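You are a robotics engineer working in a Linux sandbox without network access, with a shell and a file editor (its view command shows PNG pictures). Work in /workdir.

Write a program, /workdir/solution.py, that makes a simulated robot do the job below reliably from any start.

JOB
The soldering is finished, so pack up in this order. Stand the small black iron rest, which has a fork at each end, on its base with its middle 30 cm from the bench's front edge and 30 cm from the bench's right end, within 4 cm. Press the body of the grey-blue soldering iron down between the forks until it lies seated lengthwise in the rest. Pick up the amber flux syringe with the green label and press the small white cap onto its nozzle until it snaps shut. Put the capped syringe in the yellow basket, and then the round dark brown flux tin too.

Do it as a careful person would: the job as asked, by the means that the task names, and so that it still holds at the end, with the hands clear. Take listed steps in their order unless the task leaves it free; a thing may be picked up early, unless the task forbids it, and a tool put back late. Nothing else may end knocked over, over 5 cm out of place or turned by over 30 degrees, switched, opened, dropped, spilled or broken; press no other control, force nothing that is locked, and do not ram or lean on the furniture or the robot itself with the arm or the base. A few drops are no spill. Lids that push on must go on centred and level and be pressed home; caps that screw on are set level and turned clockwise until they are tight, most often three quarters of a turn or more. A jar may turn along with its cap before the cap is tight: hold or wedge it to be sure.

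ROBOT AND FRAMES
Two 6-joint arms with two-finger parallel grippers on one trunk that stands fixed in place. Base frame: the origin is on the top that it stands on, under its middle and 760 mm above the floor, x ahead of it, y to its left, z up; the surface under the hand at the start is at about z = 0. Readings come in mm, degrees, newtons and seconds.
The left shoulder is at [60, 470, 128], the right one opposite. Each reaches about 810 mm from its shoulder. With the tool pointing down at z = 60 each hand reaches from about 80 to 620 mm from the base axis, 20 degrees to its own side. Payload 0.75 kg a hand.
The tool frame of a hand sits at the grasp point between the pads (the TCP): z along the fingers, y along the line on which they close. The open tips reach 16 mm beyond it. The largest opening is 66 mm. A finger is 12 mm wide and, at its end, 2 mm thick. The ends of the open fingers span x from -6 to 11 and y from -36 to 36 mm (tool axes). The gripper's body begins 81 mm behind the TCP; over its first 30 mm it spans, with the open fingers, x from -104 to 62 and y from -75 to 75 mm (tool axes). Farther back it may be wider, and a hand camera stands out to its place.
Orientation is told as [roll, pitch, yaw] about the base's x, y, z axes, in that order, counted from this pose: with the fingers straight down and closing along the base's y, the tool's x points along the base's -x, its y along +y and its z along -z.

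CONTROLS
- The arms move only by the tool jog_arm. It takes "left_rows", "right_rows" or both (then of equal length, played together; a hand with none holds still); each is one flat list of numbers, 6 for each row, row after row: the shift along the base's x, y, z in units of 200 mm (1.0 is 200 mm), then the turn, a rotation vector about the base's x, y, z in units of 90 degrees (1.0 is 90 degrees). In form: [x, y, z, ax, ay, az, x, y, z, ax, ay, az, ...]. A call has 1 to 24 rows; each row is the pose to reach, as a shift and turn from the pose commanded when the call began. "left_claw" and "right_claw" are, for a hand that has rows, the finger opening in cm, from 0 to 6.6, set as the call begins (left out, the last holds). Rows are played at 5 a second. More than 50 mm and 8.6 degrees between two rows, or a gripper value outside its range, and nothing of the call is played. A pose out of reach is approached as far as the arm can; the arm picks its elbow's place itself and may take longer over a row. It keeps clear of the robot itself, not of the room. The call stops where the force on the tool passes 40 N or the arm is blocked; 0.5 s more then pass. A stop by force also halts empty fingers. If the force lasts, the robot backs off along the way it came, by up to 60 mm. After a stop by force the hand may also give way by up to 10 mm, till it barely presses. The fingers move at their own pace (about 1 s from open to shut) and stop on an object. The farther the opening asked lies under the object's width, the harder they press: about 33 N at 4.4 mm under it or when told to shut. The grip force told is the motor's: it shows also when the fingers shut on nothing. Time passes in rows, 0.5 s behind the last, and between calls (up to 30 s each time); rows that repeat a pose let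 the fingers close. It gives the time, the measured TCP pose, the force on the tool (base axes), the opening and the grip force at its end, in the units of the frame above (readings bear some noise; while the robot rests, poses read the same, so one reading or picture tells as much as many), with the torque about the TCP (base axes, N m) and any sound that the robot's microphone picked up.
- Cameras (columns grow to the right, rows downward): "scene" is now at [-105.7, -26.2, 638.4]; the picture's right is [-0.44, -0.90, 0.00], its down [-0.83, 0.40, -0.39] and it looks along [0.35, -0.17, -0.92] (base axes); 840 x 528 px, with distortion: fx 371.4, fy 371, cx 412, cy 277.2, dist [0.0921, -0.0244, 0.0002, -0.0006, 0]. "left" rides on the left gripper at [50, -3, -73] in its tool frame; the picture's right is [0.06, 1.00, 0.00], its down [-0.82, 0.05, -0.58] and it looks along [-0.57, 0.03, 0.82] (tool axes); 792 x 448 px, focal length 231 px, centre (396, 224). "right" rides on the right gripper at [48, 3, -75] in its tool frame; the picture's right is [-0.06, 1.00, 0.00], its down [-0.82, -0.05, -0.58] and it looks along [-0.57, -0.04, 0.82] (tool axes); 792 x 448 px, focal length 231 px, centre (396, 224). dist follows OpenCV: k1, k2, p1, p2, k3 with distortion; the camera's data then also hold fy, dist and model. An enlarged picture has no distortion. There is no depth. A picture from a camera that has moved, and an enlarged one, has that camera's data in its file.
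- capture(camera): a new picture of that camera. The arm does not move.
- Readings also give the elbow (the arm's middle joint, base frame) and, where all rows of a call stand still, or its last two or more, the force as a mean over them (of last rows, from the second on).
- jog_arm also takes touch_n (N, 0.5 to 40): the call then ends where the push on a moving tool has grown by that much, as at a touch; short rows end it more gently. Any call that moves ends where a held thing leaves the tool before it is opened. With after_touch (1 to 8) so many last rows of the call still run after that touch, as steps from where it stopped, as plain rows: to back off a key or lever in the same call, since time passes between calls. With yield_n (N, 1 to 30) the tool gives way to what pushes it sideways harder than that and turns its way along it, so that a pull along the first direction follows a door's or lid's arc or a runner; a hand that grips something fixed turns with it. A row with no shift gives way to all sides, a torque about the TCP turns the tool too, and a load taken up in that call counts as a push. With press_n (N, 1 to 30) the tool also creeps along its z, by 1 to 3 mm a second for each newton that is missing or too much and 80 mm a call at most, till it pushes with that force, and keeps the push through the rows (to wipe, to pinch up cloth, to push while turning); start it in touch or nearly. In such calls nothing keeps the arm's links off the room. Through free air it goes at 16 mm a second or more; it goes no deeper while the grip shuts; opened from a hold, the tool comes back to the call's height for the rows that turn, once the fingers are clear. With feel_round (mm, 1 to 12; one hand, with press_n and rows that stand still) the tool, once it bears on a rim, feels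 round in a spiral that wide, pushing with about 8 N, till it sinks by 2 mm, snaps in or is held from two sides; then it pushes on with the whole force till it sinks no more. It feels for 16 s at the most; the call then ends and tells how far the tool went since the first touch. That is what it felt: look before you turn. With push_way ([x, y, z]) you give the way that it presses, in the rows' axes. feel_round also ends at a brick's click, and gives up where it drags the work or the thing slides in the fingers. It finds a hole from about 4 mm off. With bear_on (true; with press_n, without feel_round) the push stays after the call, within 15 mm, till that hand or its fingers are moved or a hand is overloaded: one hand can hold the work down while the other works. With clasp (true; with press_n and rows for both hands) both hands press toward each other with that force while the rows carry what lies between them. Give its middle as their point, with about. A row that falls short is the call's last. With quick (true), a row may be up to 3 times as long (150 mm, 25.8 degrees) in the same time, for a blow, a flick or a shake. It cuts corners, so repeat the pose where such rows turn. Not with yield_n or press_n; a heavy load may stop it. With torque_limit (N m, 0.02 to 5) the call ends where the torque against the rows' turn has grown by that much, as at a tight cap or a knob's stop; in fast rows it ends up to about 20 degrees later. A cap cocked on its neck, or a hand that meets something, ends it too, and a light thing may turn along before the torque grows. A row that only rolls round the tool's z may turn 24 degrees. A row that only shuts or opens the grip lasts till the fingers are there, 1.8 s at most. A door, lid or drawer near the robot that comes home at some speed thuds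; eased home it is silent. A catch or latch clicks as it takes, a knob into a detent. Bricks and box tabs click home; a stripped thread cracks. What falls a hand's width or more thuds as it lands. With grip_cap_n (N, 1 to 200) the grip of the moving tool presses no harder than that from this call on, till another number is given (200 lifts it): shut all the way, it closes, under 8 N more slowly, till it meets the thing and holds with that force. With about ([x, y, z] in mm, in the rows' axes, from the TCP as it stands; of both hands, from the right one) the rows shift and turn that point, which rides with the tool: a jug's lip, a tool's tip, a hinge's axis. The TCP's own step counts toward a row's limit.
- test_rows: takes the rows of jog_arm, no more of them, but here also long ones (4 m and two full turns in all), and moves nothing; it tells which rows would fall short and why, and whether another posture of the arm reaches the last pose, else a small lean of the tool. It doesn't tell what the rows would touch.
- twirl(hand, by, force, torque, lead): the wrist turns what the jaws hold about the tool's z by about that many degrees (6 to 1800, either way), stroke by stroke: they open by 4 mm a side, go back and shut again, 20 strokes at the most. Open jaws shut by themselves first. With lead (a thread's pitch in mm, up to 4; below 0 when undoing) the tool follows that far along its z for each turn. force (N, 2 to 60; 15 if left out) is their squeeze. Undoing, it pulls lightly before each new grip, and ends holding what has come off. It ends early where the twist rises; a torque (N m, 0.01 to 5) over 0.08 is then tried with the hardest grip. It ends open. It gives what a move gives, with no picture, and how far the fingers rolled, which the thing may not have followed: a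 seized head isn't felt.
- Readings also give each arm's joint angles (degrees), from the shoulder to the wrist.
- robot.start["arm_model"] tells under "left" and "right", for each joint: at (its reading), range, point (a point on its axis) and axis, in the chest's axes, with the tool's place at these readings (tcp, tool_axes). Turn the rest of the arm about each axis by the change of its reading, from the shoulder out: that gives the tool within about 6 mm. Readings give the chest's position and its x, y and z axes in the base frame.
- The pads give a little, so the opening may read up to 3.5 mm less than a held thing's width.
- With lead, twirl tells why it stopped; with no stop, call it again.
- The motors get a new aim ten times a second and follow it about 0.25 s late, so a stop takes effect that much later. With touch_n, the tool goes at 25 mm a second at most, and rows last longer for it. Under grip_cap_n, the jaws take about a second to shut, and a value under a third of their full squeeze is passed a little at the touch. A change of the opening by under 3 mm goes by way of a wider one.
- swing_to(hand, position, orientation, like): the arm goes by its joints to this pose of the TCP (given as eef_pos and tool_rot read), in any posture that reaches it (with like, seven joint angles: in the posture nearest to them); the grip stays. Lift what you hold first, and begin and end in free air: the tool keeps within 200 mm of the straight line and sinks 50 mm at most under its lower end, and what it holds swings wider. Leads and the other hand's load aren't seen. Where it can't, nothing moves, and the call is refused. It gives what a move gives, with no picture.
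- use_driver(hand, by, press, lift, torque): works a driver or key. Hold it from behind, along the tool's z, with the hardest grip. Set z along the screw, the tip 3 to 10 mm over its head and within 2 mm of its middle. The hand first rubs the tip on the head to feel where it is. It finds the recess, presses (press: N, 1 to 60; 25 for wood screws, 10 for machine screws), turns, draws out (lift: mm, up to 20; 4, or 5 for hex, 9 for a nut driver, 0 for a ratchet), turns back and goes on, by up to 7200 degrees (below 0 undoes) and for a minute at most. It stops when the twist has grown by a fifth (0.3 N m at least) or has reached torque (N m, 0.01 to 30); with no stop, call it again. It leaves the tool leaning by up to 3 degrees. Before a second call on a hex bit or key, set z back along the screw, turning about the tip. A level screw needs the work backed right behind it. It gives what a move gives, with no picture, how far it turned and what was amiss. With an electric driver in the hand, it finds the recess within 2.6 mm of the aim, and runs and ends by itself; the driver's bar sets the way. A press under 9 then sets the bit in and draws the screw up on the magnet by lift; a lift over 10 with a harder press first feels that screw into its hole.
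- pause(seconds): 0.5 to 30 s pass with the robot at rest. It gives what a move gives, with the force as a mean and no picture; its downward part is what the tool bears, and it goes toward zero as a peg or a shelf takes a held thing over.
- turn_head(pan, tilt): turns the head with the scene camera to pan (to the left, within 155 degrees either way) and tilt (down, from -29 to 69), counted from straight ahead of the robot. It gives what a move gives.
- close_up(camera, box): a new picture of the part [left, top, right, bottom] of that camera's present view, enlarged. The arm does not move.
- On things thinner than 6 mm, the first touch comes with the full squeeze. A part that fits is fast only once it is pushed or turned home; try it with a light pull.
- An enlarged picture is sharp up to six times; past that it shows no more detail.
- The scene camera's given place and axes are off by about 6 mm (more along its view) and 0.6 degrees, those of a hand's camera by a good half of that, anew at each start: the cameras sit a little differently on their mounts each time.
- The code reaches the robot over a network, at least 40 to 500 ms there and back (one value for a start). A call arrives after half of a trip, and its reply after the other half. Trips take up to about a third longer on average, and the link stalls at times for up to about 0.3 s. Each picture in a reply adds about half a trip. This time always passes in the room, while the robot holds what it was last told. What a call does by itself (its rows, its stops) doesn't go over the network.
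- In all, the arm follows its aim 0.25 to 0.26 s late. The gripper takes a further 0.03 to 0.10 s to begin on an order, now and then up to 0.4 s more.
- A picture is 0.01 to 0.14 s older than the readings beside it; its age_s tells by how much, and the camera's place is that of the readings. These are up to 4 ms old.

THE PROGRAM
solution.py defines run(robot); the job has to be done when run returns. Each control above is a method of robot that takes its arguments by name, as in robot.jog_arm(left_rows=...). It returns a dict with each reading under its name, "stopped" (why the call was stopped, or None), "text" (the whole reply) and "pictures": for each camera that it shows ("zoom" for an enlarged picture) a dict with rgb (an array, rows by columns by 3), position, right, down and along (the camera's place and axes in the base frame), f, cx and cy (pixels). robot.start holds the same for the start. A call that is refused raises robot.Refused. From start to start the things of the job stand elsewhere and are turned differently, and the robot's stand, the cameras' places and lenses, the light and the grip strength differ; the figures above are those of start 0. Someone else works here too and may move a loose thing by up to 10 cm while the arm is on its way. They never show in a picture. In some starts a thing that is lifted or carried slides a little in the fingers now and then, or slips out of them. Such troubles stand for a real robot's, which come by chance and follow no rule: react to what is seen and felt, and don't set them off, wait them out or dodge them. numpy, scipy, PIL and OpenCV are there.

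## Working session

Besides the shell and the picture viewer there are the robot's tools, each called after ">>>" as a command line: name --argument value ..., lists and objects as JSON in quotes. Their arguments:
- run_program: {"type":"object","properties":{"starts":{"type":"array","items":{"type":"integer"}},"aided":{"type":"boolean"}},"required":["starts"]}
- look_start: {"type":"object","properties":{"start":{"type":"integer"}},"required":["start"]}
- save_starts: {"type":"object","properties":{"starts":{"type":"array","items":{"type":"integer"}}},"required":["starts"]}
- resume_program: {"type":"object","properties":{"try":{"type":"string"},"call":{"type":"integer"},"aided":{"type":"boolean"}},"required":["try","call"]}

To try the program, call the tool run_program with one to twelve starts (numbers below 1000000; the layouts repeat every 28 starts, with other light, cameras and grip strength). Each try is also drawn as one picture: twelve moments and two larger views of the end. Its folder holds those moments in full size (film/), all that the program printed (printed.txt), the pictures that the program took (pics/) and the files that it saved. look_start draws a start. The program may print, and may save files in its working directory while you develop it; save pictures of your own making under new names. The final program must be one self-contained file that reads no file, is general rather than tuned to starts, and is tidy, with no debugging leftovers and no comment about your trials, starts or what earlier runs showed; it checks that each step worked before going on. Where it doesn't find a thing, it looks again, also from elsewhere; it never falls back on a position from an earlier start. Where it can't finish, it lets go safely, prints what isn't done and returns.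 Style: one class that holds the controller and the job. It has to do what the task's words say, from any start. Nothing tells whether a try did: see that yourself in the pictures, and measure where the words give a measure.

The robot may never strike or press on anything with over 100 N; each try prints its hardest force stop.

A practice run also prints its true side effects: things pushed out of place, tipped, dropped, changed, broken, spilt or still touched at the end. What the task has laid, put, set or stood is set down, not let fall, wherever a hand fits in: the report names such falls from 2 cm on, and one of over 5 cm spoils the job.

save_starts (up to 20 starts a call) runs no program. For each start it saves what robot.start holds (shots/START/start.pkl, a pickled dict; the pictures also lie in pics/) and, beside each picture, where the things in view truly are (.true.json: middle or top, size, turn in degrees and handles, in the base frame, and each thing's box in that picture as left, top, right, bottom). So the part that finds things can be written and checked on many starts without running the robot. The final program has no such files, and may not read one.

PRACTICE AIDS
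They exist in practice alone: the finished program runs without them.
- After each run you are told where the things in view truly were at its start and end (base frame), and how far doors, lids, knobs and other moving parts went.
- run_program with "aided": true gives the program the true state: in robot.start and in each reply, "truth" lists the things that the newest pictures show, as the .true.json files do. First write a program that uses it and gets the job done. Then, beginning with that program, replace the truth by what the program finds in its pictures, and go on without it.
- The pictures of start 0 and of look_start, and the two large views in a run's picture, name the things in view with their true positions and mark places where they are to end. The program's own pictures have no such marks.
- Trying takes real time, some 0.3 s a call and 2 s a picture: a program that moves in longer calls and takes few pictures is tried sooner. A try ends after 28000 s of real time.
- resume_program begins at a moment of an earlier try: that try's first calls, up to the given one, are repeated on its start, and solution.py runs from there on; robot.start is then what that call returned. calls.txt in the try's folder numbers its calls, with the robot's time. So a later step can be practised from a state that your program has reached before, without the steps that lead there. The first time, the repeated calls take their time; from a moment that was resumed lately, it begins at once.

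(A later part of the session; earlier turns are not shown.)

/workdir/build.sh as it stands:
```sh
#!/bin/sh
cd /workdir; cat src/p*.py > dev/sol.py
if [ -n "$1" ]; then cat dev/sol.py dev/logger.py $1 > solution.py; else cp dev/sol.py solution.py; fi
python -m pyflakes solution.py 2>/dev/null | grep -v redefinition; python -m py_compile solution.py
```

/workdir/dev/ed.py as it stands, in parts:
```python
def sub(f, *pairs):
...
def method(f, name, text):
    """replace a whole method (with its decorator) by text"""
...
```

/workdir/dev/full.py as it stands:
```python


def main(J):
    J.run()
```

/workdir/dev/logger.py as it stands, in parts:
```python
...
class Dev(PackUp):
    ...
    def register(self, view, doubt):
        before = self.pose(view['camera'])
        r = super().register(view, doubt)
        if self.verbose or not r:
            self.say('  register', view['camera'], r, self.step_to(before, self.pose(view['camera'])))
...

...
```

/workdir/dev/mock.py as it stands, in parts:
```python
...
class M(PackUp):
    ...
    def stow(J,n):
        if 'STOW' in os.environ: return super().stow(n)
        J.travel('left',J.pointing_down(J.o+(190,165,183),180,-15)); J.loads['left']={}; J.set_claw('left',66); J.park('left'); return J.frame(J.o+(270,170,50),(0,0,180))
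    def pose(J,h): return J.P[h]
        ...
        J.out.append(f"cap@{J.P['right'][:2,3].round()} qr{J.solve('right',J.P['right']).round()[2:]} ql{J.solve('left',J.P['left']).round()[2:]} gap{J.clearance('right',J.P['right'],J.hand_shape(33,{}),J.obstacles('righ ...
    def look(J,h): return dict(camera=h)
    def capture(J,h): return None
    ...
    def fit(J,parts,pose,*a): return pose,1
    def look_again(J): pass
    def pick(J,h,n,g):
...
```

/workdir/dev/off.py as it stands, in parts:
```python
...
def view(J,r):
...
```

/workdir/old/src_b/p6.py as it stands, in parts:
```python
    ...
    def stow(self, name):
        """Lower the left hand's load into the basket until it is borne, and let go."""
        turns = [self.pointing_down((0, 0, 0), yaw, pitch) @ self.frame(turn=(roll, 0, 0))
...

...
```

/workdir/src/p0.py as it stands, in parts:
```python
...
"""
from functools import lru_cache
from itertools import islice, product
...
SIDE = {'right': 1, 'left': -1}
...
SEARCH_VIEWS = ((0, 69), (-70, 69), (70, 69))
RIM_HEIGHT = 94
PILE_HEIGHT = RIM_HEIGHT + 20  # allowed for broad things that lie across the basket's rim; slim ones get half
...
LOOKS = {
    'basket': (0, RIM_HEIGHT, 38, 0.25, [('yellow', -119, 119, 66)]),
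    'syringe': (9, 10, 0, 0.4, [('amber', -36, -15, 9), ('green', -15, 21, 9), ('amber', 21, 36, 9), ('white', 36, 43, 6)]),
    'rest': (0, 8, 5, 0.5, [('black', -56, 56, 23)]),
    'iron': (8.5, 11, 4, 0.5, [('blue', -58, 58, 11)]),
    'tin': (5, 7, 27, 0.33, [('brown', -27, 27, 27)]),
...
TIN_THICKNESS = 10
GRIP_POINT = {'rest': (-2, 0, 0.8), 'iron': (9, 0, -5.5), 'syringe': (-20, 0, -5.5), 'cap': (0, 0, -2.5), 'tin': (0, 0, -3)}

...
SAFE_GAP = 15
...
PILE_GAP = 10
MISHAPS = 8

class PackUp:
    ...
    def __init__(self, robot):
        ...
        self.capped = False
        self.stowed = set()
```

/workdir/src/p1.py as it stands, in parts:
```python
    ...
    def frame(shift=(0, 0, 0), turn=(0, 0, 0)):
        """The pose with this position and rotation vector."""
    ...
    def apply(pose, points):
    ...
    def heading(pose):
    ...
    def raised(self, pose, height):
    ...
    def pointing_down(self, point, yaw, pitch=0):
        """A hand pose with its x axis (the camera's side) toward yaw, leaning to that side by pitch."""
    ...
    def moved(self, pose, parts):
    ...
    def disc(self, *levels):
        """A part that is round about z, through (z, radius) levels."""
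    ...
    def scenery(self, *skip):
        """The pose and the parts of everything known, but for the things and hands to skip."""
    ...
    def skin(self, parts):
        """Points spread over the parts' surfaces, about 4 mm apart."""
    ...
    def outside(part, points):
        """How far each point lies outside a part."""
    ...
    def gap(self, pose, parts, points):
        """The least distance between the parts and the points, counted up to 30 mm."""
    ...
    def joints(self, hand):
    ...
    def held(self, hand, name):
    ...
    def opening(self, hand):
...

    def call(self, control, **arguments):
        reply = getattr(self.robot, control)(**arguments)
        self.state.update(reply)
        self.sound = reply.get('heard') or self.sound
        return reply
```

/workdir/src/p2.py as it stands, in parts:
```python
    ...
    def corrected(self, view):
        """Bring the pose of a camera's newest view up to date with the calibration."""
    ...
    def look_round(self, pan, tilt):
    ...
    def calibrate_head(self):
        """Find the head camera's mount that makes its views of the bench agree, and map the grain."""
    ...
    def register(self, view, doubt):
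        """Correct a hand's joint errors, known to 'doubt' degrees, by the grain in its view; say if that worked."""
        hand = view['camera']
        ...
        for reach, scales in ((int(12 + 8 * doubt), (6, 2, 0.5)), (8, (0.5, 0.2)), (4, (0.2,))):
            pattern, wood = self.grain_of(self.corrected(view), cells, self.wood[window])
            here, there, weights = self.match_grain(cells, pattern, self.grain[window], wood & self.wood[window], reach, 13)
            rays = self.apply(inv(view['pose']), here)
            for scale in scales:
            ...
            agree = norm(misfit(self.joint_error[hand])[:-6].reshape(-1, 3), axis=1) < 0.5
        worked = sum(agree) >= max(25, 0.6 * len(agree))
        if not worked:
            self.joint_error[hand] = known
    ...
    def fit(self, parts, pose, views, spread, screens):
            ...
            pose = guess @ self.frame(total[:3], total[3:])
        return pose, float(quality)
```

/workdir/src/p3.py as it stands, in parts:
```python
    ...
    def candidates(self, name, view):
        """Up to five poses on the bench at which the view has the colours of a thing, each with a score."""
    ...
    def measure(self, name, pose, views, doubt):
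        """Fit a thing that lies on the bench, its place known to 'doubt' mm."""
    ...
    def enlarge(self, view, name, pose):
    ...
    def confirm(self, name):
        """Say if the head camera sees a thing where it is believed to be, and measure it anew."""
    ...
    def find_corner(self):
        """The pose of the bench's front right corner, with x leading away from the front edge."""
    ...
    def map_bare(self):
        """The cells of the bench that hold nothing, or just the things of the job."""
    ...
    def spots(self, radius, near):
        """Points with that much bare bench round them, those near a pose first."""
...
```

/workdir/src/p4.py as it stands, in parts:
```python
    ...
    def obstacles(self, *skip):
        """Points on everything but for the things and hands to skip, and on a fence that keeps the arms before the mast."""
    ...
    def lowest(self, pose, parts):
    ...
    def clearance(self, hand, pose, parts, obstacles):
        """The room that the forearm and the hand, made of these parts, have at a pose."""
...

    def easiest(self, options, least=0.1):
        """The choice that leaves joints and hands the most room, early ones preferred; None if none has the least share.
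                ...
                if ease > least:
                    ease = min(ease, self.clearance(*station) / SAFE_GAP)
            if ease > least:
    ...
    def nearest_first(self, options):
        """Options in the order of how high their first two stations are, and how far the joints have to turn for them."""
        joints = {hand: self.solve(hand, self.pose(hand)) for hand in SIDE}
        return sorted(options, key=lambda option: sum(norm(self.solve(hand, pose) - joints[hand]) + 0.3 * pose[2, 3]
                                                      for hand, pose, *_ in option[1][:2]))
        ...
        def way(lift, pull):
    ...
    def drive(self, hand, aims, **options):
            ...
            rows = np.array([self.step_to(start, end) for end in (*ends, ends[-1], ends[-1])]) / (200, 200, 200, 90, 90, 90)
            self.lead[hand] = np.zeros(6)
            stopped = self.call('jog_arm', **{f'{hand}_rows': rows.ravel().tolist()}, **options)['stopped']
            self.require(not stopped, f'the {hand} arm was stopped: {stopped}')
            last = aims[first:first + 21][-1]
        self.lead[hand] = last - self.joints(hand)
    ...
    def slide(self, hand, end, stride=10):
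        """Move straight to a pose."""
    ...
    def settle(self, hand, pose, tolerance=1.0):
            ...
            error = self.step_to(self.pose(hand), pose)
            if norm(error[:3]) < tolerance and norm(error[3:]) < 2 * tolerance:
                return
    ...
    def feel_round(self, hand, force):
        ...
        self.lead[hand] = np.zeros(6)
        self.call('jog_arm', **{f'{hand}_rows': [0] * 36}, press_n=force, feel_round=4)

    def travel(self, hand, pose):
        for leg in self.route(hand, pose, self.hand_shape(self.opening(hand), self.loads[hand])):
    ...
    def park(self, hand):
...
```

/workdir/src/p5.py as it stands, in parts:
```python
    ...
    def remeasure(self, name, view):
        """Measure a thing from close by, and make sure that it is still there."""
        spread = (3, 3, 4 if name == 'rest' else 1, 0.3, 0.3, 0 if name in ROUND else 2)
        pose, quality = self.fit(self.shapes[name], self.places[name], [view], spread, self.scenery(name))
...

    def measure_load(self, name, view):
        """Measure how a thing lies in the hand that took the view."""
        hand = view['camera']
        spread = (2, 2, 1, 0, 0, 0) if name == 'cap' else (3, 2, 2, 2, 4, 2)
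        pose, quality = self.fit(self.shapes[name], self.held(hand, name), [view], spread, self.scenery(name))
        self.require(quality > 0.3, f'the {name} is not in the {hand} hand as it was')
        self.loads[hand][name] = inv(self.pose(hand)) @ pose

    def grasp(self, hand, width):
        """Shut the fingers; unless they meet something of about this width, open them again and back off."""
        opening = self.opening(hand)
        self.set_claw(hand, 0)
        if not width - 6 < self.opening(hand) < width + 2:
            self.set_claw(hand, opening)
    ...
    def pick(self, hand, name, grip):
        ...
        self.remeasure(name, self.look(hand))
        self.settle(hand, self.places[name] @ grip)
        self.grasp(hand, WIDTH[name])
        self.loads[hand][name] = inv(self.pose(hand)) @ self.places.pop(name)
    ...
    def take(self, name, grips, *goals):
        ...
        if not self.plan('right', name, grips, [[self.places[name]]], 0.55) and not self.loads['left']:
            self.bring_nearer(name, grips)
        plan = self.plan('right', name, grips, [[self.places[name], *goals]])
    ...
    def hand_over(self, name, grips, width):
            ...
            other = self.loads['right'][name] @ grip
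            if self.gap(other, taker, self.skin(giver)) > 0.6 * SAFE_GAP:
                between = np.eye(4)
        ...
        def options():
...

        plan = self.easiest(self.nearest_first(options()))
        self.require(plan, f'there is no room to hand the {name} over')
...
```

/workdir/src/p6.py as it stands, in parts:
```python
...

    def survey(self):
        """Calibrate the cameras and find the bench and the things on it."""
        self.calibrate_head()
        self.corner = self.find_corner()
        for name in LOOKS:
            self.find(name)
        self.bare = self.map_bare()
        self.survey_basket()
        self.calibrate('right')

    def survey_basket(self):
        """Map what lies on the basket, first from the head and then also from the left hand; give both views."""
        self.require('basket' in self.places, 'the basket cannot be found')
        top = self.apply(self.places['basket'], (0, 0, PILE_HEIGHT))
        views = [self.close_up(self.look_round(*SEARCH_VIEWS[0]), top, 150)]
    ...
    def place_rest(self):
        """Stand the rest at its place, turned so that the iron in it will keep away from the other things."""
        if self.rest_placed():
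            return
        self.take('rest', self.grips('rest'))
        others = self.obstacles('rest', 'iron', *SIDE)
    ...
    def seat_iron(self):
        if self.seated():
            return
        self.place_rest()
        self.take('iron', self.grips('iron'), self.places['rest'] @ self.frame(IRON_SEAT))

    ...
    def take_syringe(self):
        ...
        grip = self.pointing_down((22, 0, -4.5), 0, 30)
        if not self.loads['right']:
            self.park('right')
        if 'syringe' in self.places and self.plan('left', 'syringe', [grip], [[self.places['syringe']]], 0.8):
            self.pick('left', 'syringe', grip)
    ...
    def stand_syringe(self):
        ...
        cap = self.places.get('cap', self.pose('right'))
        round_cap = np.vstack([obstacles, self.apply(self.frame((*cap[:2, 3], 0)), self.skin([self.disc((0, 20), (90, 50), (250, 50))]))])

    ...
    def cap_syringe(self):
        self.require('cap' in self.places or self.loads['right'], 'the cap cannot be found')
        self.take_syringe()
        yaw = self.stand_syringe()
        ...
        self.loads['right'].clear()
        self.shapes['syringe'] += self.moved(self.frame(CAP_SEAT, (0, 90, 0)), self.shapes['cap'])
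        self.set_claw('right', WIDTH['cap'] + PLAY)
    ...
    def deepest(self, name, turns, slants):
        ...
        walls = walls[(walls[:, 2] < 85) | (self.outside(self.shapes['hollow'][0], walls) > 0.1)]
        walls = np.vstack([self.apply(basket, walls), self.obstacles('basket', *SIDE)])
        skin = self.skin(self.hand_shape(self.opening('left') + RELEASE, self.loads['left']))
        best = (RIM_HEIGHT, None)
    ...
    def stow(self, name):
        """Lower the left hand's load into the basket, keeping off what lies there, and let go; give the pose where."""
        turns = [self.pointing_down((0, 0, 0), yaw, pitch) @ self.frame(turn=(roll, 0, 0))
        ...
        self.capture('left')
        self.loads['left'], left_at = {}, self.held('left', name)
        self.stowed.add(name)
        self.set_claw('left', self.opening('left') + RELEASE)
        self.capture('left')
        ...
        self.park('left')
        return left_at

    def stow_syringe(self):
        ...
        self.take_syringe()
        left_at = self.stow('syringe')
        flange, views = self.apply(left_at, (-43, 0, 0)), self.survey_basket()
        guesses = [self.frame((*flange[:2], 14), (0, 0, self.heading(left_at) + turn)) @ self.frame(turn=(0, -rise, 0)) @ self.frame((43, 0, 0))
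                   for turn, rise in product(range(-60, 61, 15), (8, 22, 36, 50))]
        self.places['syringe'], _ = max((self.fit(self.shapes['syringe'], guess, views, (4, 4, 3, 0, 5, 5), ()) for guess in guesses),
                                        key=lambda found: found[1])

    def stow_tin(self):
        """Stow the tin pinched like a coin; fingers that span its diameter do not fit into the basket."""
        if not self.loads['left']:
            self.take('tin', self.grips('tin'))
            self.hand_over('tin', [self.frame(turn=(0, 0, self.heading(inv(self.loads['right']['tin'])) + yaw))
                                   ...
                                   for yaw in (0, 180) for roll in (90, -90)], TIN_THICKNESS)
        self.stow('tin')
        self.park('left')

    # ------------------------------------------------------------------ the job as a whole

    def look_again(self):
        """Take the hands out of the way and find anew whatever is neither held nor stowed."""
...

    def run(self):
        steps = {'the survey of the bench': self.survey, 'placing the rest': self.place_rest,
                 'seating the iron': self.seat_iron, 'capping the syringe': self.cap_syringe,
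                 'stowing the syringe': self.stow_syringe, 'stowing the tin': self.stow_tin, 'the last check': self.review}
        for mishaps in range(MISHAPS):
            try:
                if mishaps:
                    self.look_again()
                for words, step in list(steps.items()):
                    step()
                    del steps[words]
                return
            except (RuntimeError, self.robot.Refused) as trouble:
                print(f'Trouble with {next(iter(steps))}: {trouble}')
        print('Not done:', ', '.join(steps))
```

```bash
cd /workdir && cat > dev/x.py <<'E'
from ed import *
sub('src/p0.py',("'syringe': (-20, 0, -5.5)","'syringe': (-24, 0, -5.5)"),("        self.stowed = set()","        self.stowed = {}"),("MISHAPS = 8","ROUNDS = 10"))
method('src/p1.py','call','''
    def call(self, control, **arguments):
        """Use a control; keep track of the last sound, and of how far the joints creep toward their commands."""
        commands = {hand: self.joints(hand) + self.lead[hand] for hand in SIDE}
        reply = getattr(self.robot, control)(**arguments)
        self.state.update(reply)
        self.sound = reply.get('heard') or self.sound
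        self.lead = {hand: commands[hand] - self.joints(hand) for hand in SIDE}
        return reply
''')
sub('src/p4.py',("""            self.lead[hand] = np.zeros(6)
            stopped = self.call('jog_arm', **{f'{hand}_rows': rows.ravel().tolist()}, **options)['stopped']
""","""            stopped = self.call('jog_arm', **{f'{hand}_rows': rows.ravel().tolist()}, **options)['stopped']
            self.lead[hand] = np.zeros(6)
"""),
("""        self.lead[hand] = np.zeros(6)
        self.call('jog_arm', **{f'{hand}_rows': [0] * 36}, press_n=force, feel_round=4)
""","""        self.call('jog_arm', **{f'{hand}_rows': [0] * 36}, press_n=force, feel_round=4)
        self.lead[hand] = np.zeros(6)
"""),
("if norm(error[:3]) < tolerance and norm(error[3:]) < 2 * tolerance:","if norm(error[:3] / tolerance) < 1 and norm(error[3:]) < 2:"),
("def easiest(self, options, least=0.1):","def easiest(self, options, least=0.1, ample=SAFE_GAP):"),("self.clearance(*station) / SAFE_GAP","self.clearance(*station) / ample"),("0.3 * pose[2, 3]","0.6 * pose[2, 3]"))
sub('src/p2.py',("""by the grain in its view; say if that worked.""","by the grain in its view; note there if that worked."),
("""        worked = sum(agree) >= max(25, 0.6 * len(agree))
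        if not worked:""","""        view['placed'] = sum(agree) >= max(25, 0.6 * len(agree))
        if not view['placed']:"""),("        self.corrected(view)\n        return worked\n","        self.corrected(view)\n"))
method('src/p3.py','find','''
    def spot(self, name, view):
        """Say if a new view shows a thing on the bench, and note its place."""
        fits = [(*self.measure(name, pose @ self.frame(turn=(0, 0, flip)), [view], 4), score)
                for pose, score in self.candidates(name, view) for flip in (0, 180)
                if all(self.gap(place, parts, pose[None, :3, 3]) > 2 for place, parts in self.scenery(name))]
        if not fits:
            return False
        pose = max(fits, key=lambda found: found[1] + found[2])[0]
        detail = self.enlarge(view, name, pose)
        pose, quality = self.best(self.measure(name, pose @ self.frame(turn=(0, 0, flip)), [detail], 3) for flip in (0, 180))
        if quality > 0.45:
            self.places[name] = pose
        return quality > 0.45

    def find(self, name):
        return any(self.spot(name, self.look_round(*head)) for head in SEARCH_VIEWS)

    def seek(self, name):
        """Look from the hands for a thing that the head has not found."""
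        for hand, x in product(SIDE, (100, 300)):
            if name not in self.places:
                self.travel(hand, self.pointing_down((x, -170 * SIDE[hand], 180), 180 + 60 * SIDE[hand]))
                self.spot(name, self.look(hand))
                self.park(hand)
        self.require(name in self.places, f'the {name} cannot be found')
''')
sub('src/p2.py',('''        return pose, float(quality)
''','''        return pose, float(quality)

    @staticmethod
    def best(fits):
        return max(fits, key=lambda found: found[1])
'''))
sub('src/p5.py',("4 if name == 'rest' else 1, 0.3","1 if view['placed'] and name != 'rest' else 4, 0.3"),("> 0.6 * SAFE_GAP","> SAFE_GAP / 2"),("self.easiest(self.nearest_first(options()))","self.easiest(self.nearest_first(options()), ample=25)"),
("        self.settle(hand, self.places[name] @ grip)\n","        self.settle(hand, self.places[name] @ grip, (2, 2, 0.9))\n"))
method('src/p5.py','measure_load','''
    def measure_load(self, name, view):
        """Measure how a thing lies in the hand that took the view; search more widely if it seems to have slid."""
        hand = view['camera']
        pose, parts, screens = self.pose(hand), self.moved(self.loads[hand][name], self.shapes[name]), self.scenery(name)
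        spread = np.array((2, 1.5, 1, 0, 0, 0) if name == 'cap' else (3, 1.5, 2, 2, 4, 2))
        seen, quality = self.fit(parts, pose, [view], spread, screens)
        if quality < 0.6:
            guesses = [pose @ self.frame((x, 0, z), (0, turn, 0)) for x, z, turn in product((0, -7, 7), (0, 6), (0, -15, 15))]
            seen, quality = self.best(self.fit(parts, guess, [view], spread, screens) for guess in guesses)
        self.require(quality > 0.3, f'the {name} is not in the {hand} hand as it was')
        self.loads[hand][name] = inv(pose) @ seen @ self.loads[hand][name]
''')
method('src/p5.py','take','''
    def lay_aside(self, hand, suits=lambda goal: True):
        """Lay what a hand holds, as flat as its grip allows, on a free spot near by that suits."""
        for name, load in list(self.loads[hand].items()):
            parts, others = self.shapes[name], self.obstacles(*SIDE)
            poses = [self.pointing_down((0, 0, 0), self.heading(self.pose(hand)), pitch) @ load for pitch in range(-30, 41)]
            lying = min((self.raised(pose, -self.lowest(pose, parts)) for pose in poses), key=lambda pose: pose[2, 3])
            goals = (self.frame(spot, (0, 0, turn)) @ lying for spot in self.spots(40, self.pose(hand)) for turn in (0, -60, 60))
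            ways = list(islice(([goal] for goal in goals if self.gap(goal, parts, others) > SAFE_GAP and suits(goal)), 90))
            plan = self.plan(hand, name, [inv(load)], ways)
            self.require(plan, f'there is no room to lay the {name} down')
            self.set_down(hand, name, plan[1])
            self.let_go(hand, name)
            self.park(hand)

    def take(self, name, grips, *goals):
        """Pick a thing up with the right hand; if that is hard to do, the left hand first brings it nearer."""
        if name in self.loads['right']:
            return
        self.lay_aside('right')
        self.seek(name)
        if not self.loads['left'] and not self.plan('right', name, grips, [[self.places[name]]], 0.5):
            plan = self.plan('left', name, self.grips(name), [[self.places[name]]], 0.4)
            if plan:
                self.pick('left', name, plan[0])
                self.lay_aside('left', lambda goal: self.plan('right', name, grips, [[goal]], 0.9))
        plan = self.plan('right', name, grips, [[self.places[name], *goals]])
        self.require(plan, f'there is no way to take the {name}')
        self.pick('right', name, plan[0])
''')
method('src/p5.py','bring_nearer','')
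sub('src/p5.py',("""        self.lay_aside('right')
        self.seek(name)
""","""        self.lay_aside('right')
        if name in self.loads['left']:
            self.lay_aside('left')
        self.seek(name)
"""))
method('src/p6.py','survey','''
    def survey(self):
        """Calibrate the cameras and find the bench and the things on it."""
        self.calibrate_head()
        self.corner = self.find_corner()
        for name in LOOKS:
            self.find(name)
        self.require('basket' in self.places, 'the basket cannot be found')
        bare = self.map_bare()
        self.survey_basket()
        self.calibrate('right')
        self.bare = bare
''')
sub('src/p6.py',("""        self.require('basket' in self.places, 'the basket cannot be found')
        top =""","        top ="),
("""        if self.rest_placed():
            return
""",""),("""        if self.seated():
            return
        self.place_rest()
""",""),
("""        if not self.loads['right']:
            self.park('right')
        if 'syringe' in self.places and self.plan('left', 'syringe', [grip], [[self.places['syringe']]], 0.8):""","""        self.lay_aside('left')
        if 'syringe' not in self.loads['right']:
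            self.park('right')
        if 'syringe' in self.places and self.plan('left', 'syringe', [grip], [[self.places['syringe']]], 0.8):"""),
("self.easiest(self.nearest_first(options()))","self.easiest(self.nearest_first(options()), ample=25)"),
("self.disc((0, 20), (90, 50), (250, 50))","self.disc((0, 15), (90, 65), (250, 65))"),
("        self.require('cap' in self.places or self.loads['right'], 'the cap cannot be found')\n","        if 'cap' not in self.loads['right']:\n            self.seek('cap')\n"),
("        walls = np.vstack([self.apply(basket, walls), self.obstacles('basket', *SIDE)])\n","        walls = self.apply(basket, np.vstack([walls, *(self.apply(pose, self.skin(self.shapes[thing])) for thing, pose in self.stowed.items())]))\n"),
("""        self.loads['left'], left_at = {}, self.held('left', name)
        self.stowed.add(name)
""","""        self.stowed[name] = inv(self.places['basket']) @ self.held('left', name)
        self.loads['left'].clear()
"""),("        return left_at\n",""),("and let go; give the pose where.","and let go."),
("""        left_at = self.stow('syringe')
        flange, views = self.apply(left_at, (-43, 0, 0)), self.survey_basket()
        guesses = [self.frame((*flange[:2], 14), (0, 0, self.heading(left_at) + turn)) @ self.frame(turn=(0, -rise, 0)) @ self.frame((43, 0, 0))
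                   for turn, rise in product(range(-60, 61, 15), (8, 22, 36, 50))]
        self.places['syringe'], _ = max((self.fit(self.shapes['syringe'], guess, views, (4, 4, 3, 0, 5, 5), ()) for guess in guesses),
                                        key=lambda found: found[1])
""","""        self.stow('syringe')
        basket, left_at, views = self.places['basket'], self.stowed['syringe'], self.survey_basket()
        flange = basket @ self.frame((*self.apply(left_at, (-43, 0, 0))[:2], 14), (0, 0, self.heading(left_at)))
        guesses = [flange @ self.frame(turn=(0, 0, turn)) @ self.frame(turn=(0, -rise, 0)) @ self.frame((43, 0, 0))
                   for turn, rise in product(range(-60, 61, 15), (8, 22, 36, 50))]
        pose, _ = self.best(self.fit(self.shapes['syringe'], guess, views, (4, 4, 3, 0, 5, 5), ()) for guess in guesses)
        self.stowed['syringe'] = inv(basket) @ pose
"""),
("""        if not self.loads['left']:
            self.take('tin'""","""        if 'tin' not in self.loads['left'] or self.opening('left') > 2 * TIN_THICKNESS:
            self.take('tin'"""),("        self.stow('tin')\n        self.park('left')\n","        self.stow('tin')\n"))
method('src/p6.py','look_again','''
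    def withdraw(self):
        """Note which loads are lost, and take the hands out of the way."""
        for hand in SIDE:
            for name in list(self.loads[hand]) if self.opening(hand) < 4 else ():
                pose = inv(self.places['basket']) @ self.held(hand, name)
                if self.outside(self.shapes['hollow'][0], np.r_[pose[:2, 3], RIM_HEIGHT]) < 0:
                    self.stowed[name] = pose
                self.loads[hand].clear()
            if self.pose(hand)[2, 3] < PILE_HEIGHT:
                self.slide(hand, self.raised(self.pose(hand), 30))
            self.park(hand)

    def look_again(self):
        """Find anew whatever is not held; a thing that turns up on the bench is no longer stowed or capped."""
        self.withdraw()
        basket = self.places['basket']
        if self.find('basket') and abs(self.heading(inv(basket) @ self.places['basket'])) > 90:
            self.places['basket'] = self.places['basket'] @ self.frame(turn=(0, 0, 180))
        settled = {'rest', 'iron'} if self.seated() and self.confirm('rest') and self.confirm('iron') else set()
        names = [name for name in LOOKS if name not in settled.union({'basket'}, *self.loads.values())]
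        for name in names:
            self.places.pop(name, None)
        for name in filter(self.find, names):
            self.stowed.pop(name, None)
        self.capped = self.capped and 'cap' not in self.places

    def give_up(self):
        for action in (self.withdraw, partial(self.lay_aside, 'right'), partial(self.lay_aside, 'left')):
            try:
                action()
            except (RuntimeError, self.robot.Refused) as trouble:
                print(f'Trouble while letting go: {trouble}')
''')
method('src/p6.py','review','')
method('src/p6.py','run','''
    def run(self):
        """Do the steps in order; after any trouble, and at the end, look again and take up what is not done."""
        steps = (('placing the rest', self.place_rest, self.rest_placed),
                 ('seating the iron', self.seat_iron, self.seated),
                 ('capping the syringe', self.cap_syringe, lambda: self.capped),
                 ('stowing the syringe', self.stow_syringe, lambda: 'syringe' in self.stowed),
                 ('stowing the tin', self.stow_tin, lambda: 'tin' in self.stowed))
        for _ in range(ROUNDS):
            try:
                if self.bare is None:
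                    self.survey()
                else:
                    self.look_again()
                if all(done() for _, _, done in steps):
                    return
                for _, step, done in steps:
                    if not done():
                        step()
            except (RuntimeError, self.robot.Refused) as trouble:
                print(f'Looking again, because {trouble}')
        if self.bare is not None:
            self.give_up()
        print('Not done:', ', '.join(words for words, _, done in steps if not done()) or 'the last check')
''')
sub('src/p0.py',("import lru_cache","import lru_cache, partial"))
sub('src/p6.py',("        self.shapes['syringe'] += self.moved(","        self.shapes['syringe'][5:] = self.moved("),("        self.capped = self.capped and 'cap' not in self.places\n","        if 'cap' in self.places:\n            self.capped = False\n            del self.shapes['syringe'][5:]\n"))
sub('dev/logger.py',("        r = super().register(view, doubt)\n","        super().register(view, doubt); r = view['placed']\n"))
sub('dev/mock.py',("    def look_again(J): pass","    def look_again(J): J.park('left')"),("dict(camera=h)","dict(camera=h,placed=True)"),("return J.frame(J.o+(270,170,50),(0,0,180))","J.stowed[n]=np.eye(4)"))
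E
python dev/x.py && ./build.sh dev/full.py && time OMP_NUM_THREADS=1 python dev/mock.py 0 2 4 5 11 14 17 20
```

```text
0 [0 0] 15s R:rest z34 R:iron z50 L:syringe/ z90 R:cap z216 cap@[ -10 -220] qr[128 0 65 45] ql[69 72 29 93] gap7 z214 R:tin(1.7,8) ROUTE right 9 to [ 290 -120 60] z60 over@[ 284 -116 71] z196
2 [  0 -50] 17s R:rest z31 R:iron(1.3,10) z51 R:syringe z60 over@[ 172 -166 77] z306 R:cap z120 cap@[90 55] qr[ 57 0 85 -33] ql[ 139 -112 40 -37] gap7 z214 R:tin z159 over@[194 136 161] z183
4 [0 0] 38s R:rest z30 R:iron z50 L:syringe/ z90 R:cap z216 cap@[ -10 -220] qr[128 0 65 45] ql[69 72 29 93] gap7 z214 L:tin/ z111 R:tin z60 over@[ 44 -164 71] z184
5 [-100 -100] 29s R:rest z34 R:iron(1.6,12)/ z83 R:syringe z150 over@[ 83 -141 167] z290 R:cap z145 cap@[65 80] qr[ 45 0 91 -60] ql[123 -71 66 -45] gap7 z193 R:tin z162 over@[ 61 111 161] z183
11 [-100    0] 43s R:rest z32 R:iron z50 R:syringe z60 over@[ 52 -129 77] z252 R:cap(0.9,18) z337 JOINT right 0.13 JOINT right -0.00 JOINT right 0.13 cap@[40 80] qr[ 45 -0 91 -58] ql[121 -68 69 -45] gap7 z239 L:tin/ z209 R:tin z60 over@[ 46 -116 71] z183
14 [  0 -50] 52s R:rest z32 R:iron(1.5,7)/ z52 R:syringe z60 over@[ 172 -166 77] z102 R:cap z123 cap@[ -10 -220] qr[128 0 65 45] ql[69 72 29 93] gap7 z214 L:tin(2.1,7) ROUTE left 12 to [100 39 47] ROUTE left 10 to [ 90 -70 27] z33 R:tin(2.3,14) z81 over@[ 21 -141 71] z183
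17 [-100 -100] 48s R:rest z39 R:iron z59 R:syringe(2.7,10)/ z100 over@[ 6 -174 124] z140 R:cap z123 cap@[-110 -195] qr[116 0 65 91] ql[49 63 56 92] gap7 z214 JOINT left -0.00 JOINT left 0.03 R:tin ROUTE right 13 to [ 15 205 100] z328 JOINT left 0.00 JOINT left 0.13 over@[ 11 211 111] z183
20 [-50 -50] 18s R:rest z33 R:iron z50 R:syringe z100 over@[ 83 -166 117] z140 R:cap z123 cap@[ -60 -195] qr[121 0 65 68] ql[67 71 41 87] gap7 z214 R:tin z60 over@[ -4 -141 71] z183
real	2m18.162s
user	4m18.565s
sys	0m0.409s
```

```bash
cd /workdir && sed -i 's/ample=25/ample=20/' src/p5.py src/p6.py && ./build.sh dev/full.py
```

```text
(no output)
```

>>> run_program --starts '[0,2,5,11]' --aided true

```text
start 0: the program ran to its end; ended at 521 s after 226 calls; force stops 0; side effects: none; picture: runs/019_start0/film.png
truly, at the start (base frame, mm): soldering iron rest middle [365.0, -118.0, 14.0], turned 167.0 degrees; cordless soldering iron middle [32.0, -224.0, 9.0], turned 97.0 degrees; iron rest top [359.0, -117.0, 18.0], turned 167.0 degrees; flux syringe middle [121.0, -166.0, 9.0], turned -81.0 degrees; yellow basket middle [275.0, 120.0, 47.0], turned -90.0 degrees; burnt flux tin middle [115.0, 11.0, 5.0], turned -12.0 degrees; yellow tester screwdriver middle [408.0, 471.0, 9.0], turned 40.0 degrees; green precision screwdriver middle [475.0, 421.0, 10.0], turned -6.0 degrees; power bank button middle [364.0, -395.0, 19.0], slid to -0.0 (shut 0.0, open 2.0); charging board middle [280.0, -370.0, 3.0], turned -90.0 degrees; yellow precision screwdriver middle [471.0, 465.0, 10.0], turned -156.0 degrees; black SIM tray middle [461.0, 480.0, 3.0], turned 118.0 degrees; thin grey flex strip middle [470.0, 400.0, 3.0], turned -16.0 degrees;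 blue rear housing middle [426.0, 590.0, 10.0], turned 48.0 degrees; silver SIM tray middle [512.0, 437.0, 3.0], turned -134.0 degrees; volume key middle [517.0, 508.0, 3.0], turned 86.0 degrees
truly, at the end (base frame, mm): soldering iron rest middle [236.0, -220.0, 14.0], turned 137.0 degrees; repair bench top [294.0, 117.0, 0.0], turned -90.0 degrees; cordless soldering iron middle [231.0, -214.0, 27.0], turned 137.0 degrees; iron rest top [232.0, -216.0, 18.0], turned 137.0 degrees; flux syringe middle [269.0, 151.0, 36.0], turned -166.0 degrees; yellow basket middle [274.0, 121.0, 47.0], turned -90.0 degrees; burnt flux tin middle [277.0, 190.0, 29.0], turned -2.0 degrees; soldering iron power button middle [279.0, -261.0, 36.0], slid to -0.0 (shut 0.0, open 2.0); right phone screw middle [282.0, 360.0, 8.0], turned to 1080.0 degrees (shut 0.0, open 1080.0); charging board middle [280.0, -370.0, 3.0], turned -90.0 degrees; red opened phone middle [260.0, 300.0, 4.0], turned 0.0 degrees; long tweezers middle [293.0, 197.0, 98.0], turned -92.0 degrees; power bank button middle [364.0, -395.0, 19.0], slid to -0.0 (shut 0.0, open 2.0); yellow tester screwdriver middle [408.0, 471.0, 9.0], turned 40.0 degrees; dark rubber block middle [275.0, 117.0, 101.0], turned -87.0 degrees; blue pry tool middle [252.0, 145.0, 9.0], turned -88.0 degrees
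truly, parts that move: power bank button slides from 0 (shut) to 2 (open) mm: -0 at the start, -0 to -0 on the way, -0 at the end; charger power button slides from 0 (shut) to 2 (open) mm: -0 at the start, -0 to -0 on the way, -0 at the end; soldering iron power button slides from 0 (shut) to 2 (open) mm: -0 at the start, -0 to -0 on the way, -0 at the end; hot plate dial turns from -50 (shut) to 50 (open) degrees: -50 at the start, -50 to -50 on the way, -50 at the end; charger lid turns from 0 (shut) to 105 (open) degrees: -0 at the start, -0 to -0 on the way, -0 at the end; hot plate power button slides from 0 (shut) to 2 (open) mm: -0 at the start, -0 to -0 on the way, -0 at the end; right phone screw turns from 0 (shut) to 1080 (open) degrees: 1080 at the start, 1080 to 1080 on the way, 1080 at the end

start 2: the program ran to its end; ended at 477 s after 228 calls; force stops 0; side effects: none; picture: runs/019_start2/film.png
truly, at the start (base frame, mm): soldering iron rest middle [300.0, -201.0, 14.0], turned 133.0 degrees; cordless soldering iron middle [62.0, -323.0, 9.0], turned 166.0 degrees; iron rest top [296.0, -197.0, 18.0], turned 133.0 degrees; flux syringe middle [121.0, -216.0, 9.0], turned -81.0 degrees; yellow basket middle [274.0, 70.0, 47.0], turned -90.0 degrees; burnt flux tin middle [4.0, -117.0, 5.0], turned 170.0 degrees; power bank button middle [364.0, -445.0, 19.0], slid to -0.0 (shut 0.0, open 2.0); yellow tester screwdriver middle [408.0, 421.0, 9.0], turned 40.0 degrees; blue rear housing middle [426.0, 540.0, 10.0], turned 48.0 degrees; charger power button middle [427.0, -332.0, 25.0], slid to -0.0 (shut 0.0, open 2.0); black SIM tray middle [461.0, 430.0, 3.0], turned 118.0 degrees; yellow precision screwdriver middle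 [471.0, 415.0, 10.0], turned -156.0 degrees; wireless power bank middle [445.0, -420.0, 9.0], turned -90.0 degrees; charging board middle [280.0, -420.0, 3.0], turned -90.0 degrees; green precision screwdriver middle [475.0, 371.0, 10.0], turned -6.0 degrees; black and silver mid-frame middle [499.0, 519.0, 5.0], turned -26.0 degrees
truly, at the end (base frame, mm): soldering iron rest middle [235.0, -271.0, 14.0], turned 133.0 degrees; repair bench top [294.0, 68.0, 0.0], turned -90.0 degrees; cordless soldering iron middle [228.0, -261.0, 27.0], turned 132.0 degrees; iron rest top [231.0, -266.0, 18.0], turned 133.0 degrees; flux syringe middle [270.0, 92.0, 36.0], turned -163.0 degrees; yellow basket middle [275.0, 70.0, 47.0], turned -90.0 degrees; burnt flux tin middle [278.0, 134.0, 8.0], turned 80.0 degrees; soldering iron power button middle [272.0, -312.0, 36.0], slid to -0.0 (shut 0.0, open 2.0); charging board middle [280.0, -420.0, 3.0], turned -90.0 degrees; red opened phone middle [260.0, 250.0, 4.0], turned 0.0 degrees; power bank button middle [364.0, -445.0, 19.0], slid to -0.0 (shut 0.0, open 2.0); yellow tester screwdriver middle [408.0, 421.0, 9.0], turned 40.0 degrees; long tweezers middle [294.0, 146.0, 98.0], turned -92.0 degrees; charger power button middle [427.0, -332.0, 25.0], slid to -0.0 (shut 0.0, open 2.0); wireless power bank middle [445.0, -420.0, 9.0], turned -90.0 degrees; green precision screwdriver middle [475.0, 371.0, 10.0], turned -6.0 degrees
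truly, parts that move: power bank button slides from 0 (shut) to 2 (open) mm: -0 at the start, -0 to -0 on the way, -0 at the end; charger power button slides from 0 (shut) to 2 (open) mm: -0 at the start, -0 to -0 on the way, -0 at the end; charger lid turns from 0 (shut) to 105 (open) degrees: -0 at the start, -0 to -0 on the way, -0 at the end; hot plate dial turns from -50 (shut) to 50 (open) degrees: -50 at the start, -50 to -50 on the way, -50 at the end; soldering iron power button slides from 0 (shut) to 2 (open) mm: -0 at the start, -0 to -0 on the way, -0 at the end; hot plate power button slides from 0 (shut) to 2 (open) mm: -0 at the start, -0 to -0 on the way, -0 at the end
Looking again, because the iron is not where it was

start 5: the program ran to its end; ended at 399 s after 279 calls; force stops 0; side effects: none; picture: runs/019_start5/film.png
truly, at the start (base frame, mm): soldering iron rest middle [230.0, -236.0, 14.0], turned 88.0 degrees; repair bench top [194.0, 17.0, 0.0], turned -90.0 degrees; cordless soldering iron middle [-85.0, -354.0, 9.0], turned 14.0 degrees; iron rest top [230.0, -230.0, 18.0], turned 88.0 degrees; flux syringe middle [21.0, -266.0, 9.0], turned -81.0 degrees; yellow basket middle [175.0, 20.0, 47.0], turned -90.0 degrees; burnt flux tin middle [-93.0, -105.0, 5.0], turned 144.0 degrees; battery charger plug middle [540.0, -430.0, 110.0], turned -90.0 degrees; charger power button middle [327.0, -382.0, 25.0], slid to -0.0 (shut 0.0, open 2.0); charger lid middle [386.0, -349.0, 33.0], turned to -0.0 degrees (shut 0.0, open 105.0); wireless power bank middle [345.0, -470.0, 9.0], turned -90.0 degrees; power bank button middle [264.0, -495.0, 19.0], slid to -0.0 (shut 0.0, open 2.0); battery charger middle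 [375.0, -350.0, 14.0], turned -90.0 degrees; blue rear housing middle [326.0, 490.0, 10.0], turned 48.0 degrees; battery charger cord middle [502.0, -414.0, 23.0]; screen hot plate plug middle [540.0, -260.0, 110.0], turned -90.0 degrees
truly, at the end (base frame, mm): soldering iron rest middle [139.0, -320.0, 14.0], turned 135.0 degrees; repair bench top [194.0, 17.0, 0.0], turned -90.0 degrees; cordless soldering iron middle [-85.0, -354.0, 9.0], turned 14.0 degrees; iron rest top [135.0, -316.0, 18.0], turned 135.0 degrees; flux syringe middle [21.0, -266.0, 9.0], turned -81.0 degrees; yellow basket middle [175.0, 20.0, 47.0], turned -90.0 degrees; burnt flux tin middle [-93.0, -105.0, 5.0], turned 144.0 degrees; yellow tester screwdriver middle [308.0, 371.0, 9.0], turned 40.0 degrees; charger power button middle [327.0, -382.0, 25.0], slid to -0.0 (shut 0.0, open 2.0); green precision screwdriver middle [375.0, 321.0, 10.0], turned -6.0 degrees; power bank button middle [264.0, -495.0, 19.0], slid to -0.0 (shut 0.0, open 2.0); charger lid middle [386.0, -349.0, 33.0], turned to -0.0 degrees (shut 0.0, open 105.0); charging board middle [180.0, -470.0, 3.0], turned -90.0 degrees; black SIM tray middle [361.0, 380.0, 3.0], turned 118.0 degrees; battery charger middle [375.0, -350.0, 14.0], turned -90.0 degrees; yellow precision screwdriver middle [371.0, 365.0, 10.0], turned -156.0 degrees
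truly, parts that move: charger power button slides from 0 (shut) to 2 (open) mm: -0 at the start, -0 to -0 on the way, -0 at the end; charger lid turns from 0 (shut) to 105 (open) degrees: -0 at the start, -0 to -0 on the way, -0 at the end; power bank button slides from 0 (shut) to 2 (open) mm: -0 at the start, -0 to -0 on the way, -0 at the end; hot plate dial turns from -50 (shut) to 50 (open) degrees: -50 at the start, -50 to -50 on the way, -50 at the end; hot plate power button slides from 0 (shut) to 2 (open) mm: -0 at the start, -0 to -0 on the way, -0 at the end; soldering iron power button slides from 0 (shut) to 2 (open) mm: -0 at the start, -0 to -0 on the way, -0 at the end
Looking again, because the right arm was stopped: stopped in row 11 (right hand): the held thing left the tool; the commanded pose is now the measured one
Looking again, because the right hand is held up
Looking again, because the right hand is held up
Looking again, because the right hand is held up
Looking again, because the right hand is held up
Looking again, because the right hand is held up
Looking again, because the right hand is held up
Looking again, because the right hand is held up
Looking again, because the right hand is held up
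Looking again, because the right hand is held up
Not done: seating the iron, capping the syringe, stowing the syringe, stowing the tin

start 11: the program ran to its end; ended at 920 s after 392 calls; force stops 0; side effects: driver green was pushed out of place; picture: runs/019_start11/film.png
truly, at the start (base frame, mm): soldering iron rest middle [207.0, -134.0, 14.0], turned -77.0 degrees; cordless soldering iron middle [-69.0, -308.0, 9.0], turned -62.0 degrees; iron rest top [208.0, -140.0, 18.0], turned -77.0 degrees; flux syringe middle [21.0, -166.0, 9.0], turned -81.0 degrees; yellow basket middle [175.0, 120.0, 47.0], turned -90.0 degrees; power bank button middle [264.0, -395.0, 19.0], slid to -0.0 (shut 0.0, open 2.0); yellow tester screwdriver middle [308.0, 471.0, 9.0], turned 40.0 degrees; wireless power bank middle [345.0, -370.0, 9.0], turned -90.0 degrees; green precision screwdriver middle [375.0, 421.0, 10.0], turned -6.0 degrees; yellow precision screwdriver middle [371.0, 465.0, 10.0], turned -156.0 degrees; black SIM tray middle [361.0, 480.0, 3.0], turned 118.0 degrees; charger power button middle [327.0, -282.0, 25.0], slid to -0.0 (shut 0.0, open 2.0); thin grey flex strip middle [370.0, 400.0, 3.0], turned -16.0 degrees; battery charger plug middle [540.0, -330.0, 110.0], turned -90.0 degrees; charging board middle [180.0, -370.0, 3.0], turned -90.0 degrees; blue rear housing middle [326.0, 590.0, 10.0], turned 48.0 degrees
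truly, at the end (base frame, mm): soldering iron rest middle [153.0, -120.0, 14.0], turned -172.0 degrees; repair bench top [194.0, 117.0, 0.0], turned -90.0 degrees; cordless soldering iron middle [140.0, -121.0, 27.0], turned -174.0 degrees; iron rest top [147.0, -121.0, 18.0], turned -172.0 degrees; yellow basket middle [175.0, 120.0, 47.0], turned -90.0 degrees; burnt flux tin middle [-102.0, 57.0, 5.0], turned 118.0 degrees; power bank button middle [264.0, -395.0, 19.0], slid to -0.0 (shut 0.0, open 2.0); charging board middle [180.0, -370.0, 3.0], turned -90.0 degrees; long tweezers middle [194.0, 196.0, 98.0], turned -92.0 degrees; charger power button middle [327.0, -282.0, 25.0], slid to -0.0 (shut 0.0, open 2.0); red opened phone middle [160.0, 300.0, 4.0], turned 0.0 degrees; wireless power bank middle [345.0, -370.0, 9.0], turned -90.0 degrees; syringe cap middle [167.0, -269.0, 6.0], turned 30.0 degrees; dark grey phone middle [370.0, 334.0, 9.0], turned 13.0 degrees; charger lid middle [386.0, -249.0, 33.0], turned to -0.0 degrees (shut 0.0, open 105.0); battery charger middle [375.0, -250.0, 14.0], turned -90.0 degrees
truly, parts that move: power bank button slides from 0 (shut) to 2 (open) mm: -0 at the start, -0 to -0 on the way, -0 at the end; charger power button slides from 0 (shut) to 2 (open) mm: -0 at the start, -0 to -0 on the way, -0 at the end; soldering iron power button slides from 0 (shut) to 2 (open) mm: -0 at the start, -0 to -0 on the way, -0 at the end; hot plate dial turns from -50 (shut) to 50 (open) degrees: -50 at the start, -50 to -50 on the way, -50 at the end; charger lid turns from 0 (shut) to 105 (open) degrees: -0 at the start, -0 to -0 on the way, -0 at the end; right phone screw turns from 0 (shut) to 1080 (open) degrees: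 1080 at the start, 1080 to 1080 on the way, 1080 at the end; left phone screw turns from 0 (shut) to 1080 (open) degrees: 1080 at the start, 1080 to 1080 on the way, 1080 at the end; hot plate power button slides from 0 (shut) to 2 (open) mm: -0 at the start, -0 to -0 on the way, -0 at the end
Looking again, because the left hand missed its grip
Looking again, because the left hand missed its grip
Looking again, because the left hand missed its grip
Looking again, because the left hand missed its grip
Looking again, because the right hand is held up
Looking again, because the right hand is held up
Looking again, because the right hand is held up
Looking again, because the right hand is held up
Looking again, because the left arm was stopped: stopped in row 4 (left hand): the held thing left the tool; the commanded pose is now the measured one
Looking again, because the syringe cannot be found
Not done: capping the syringe, stowing the syringe, stowing the tin
```

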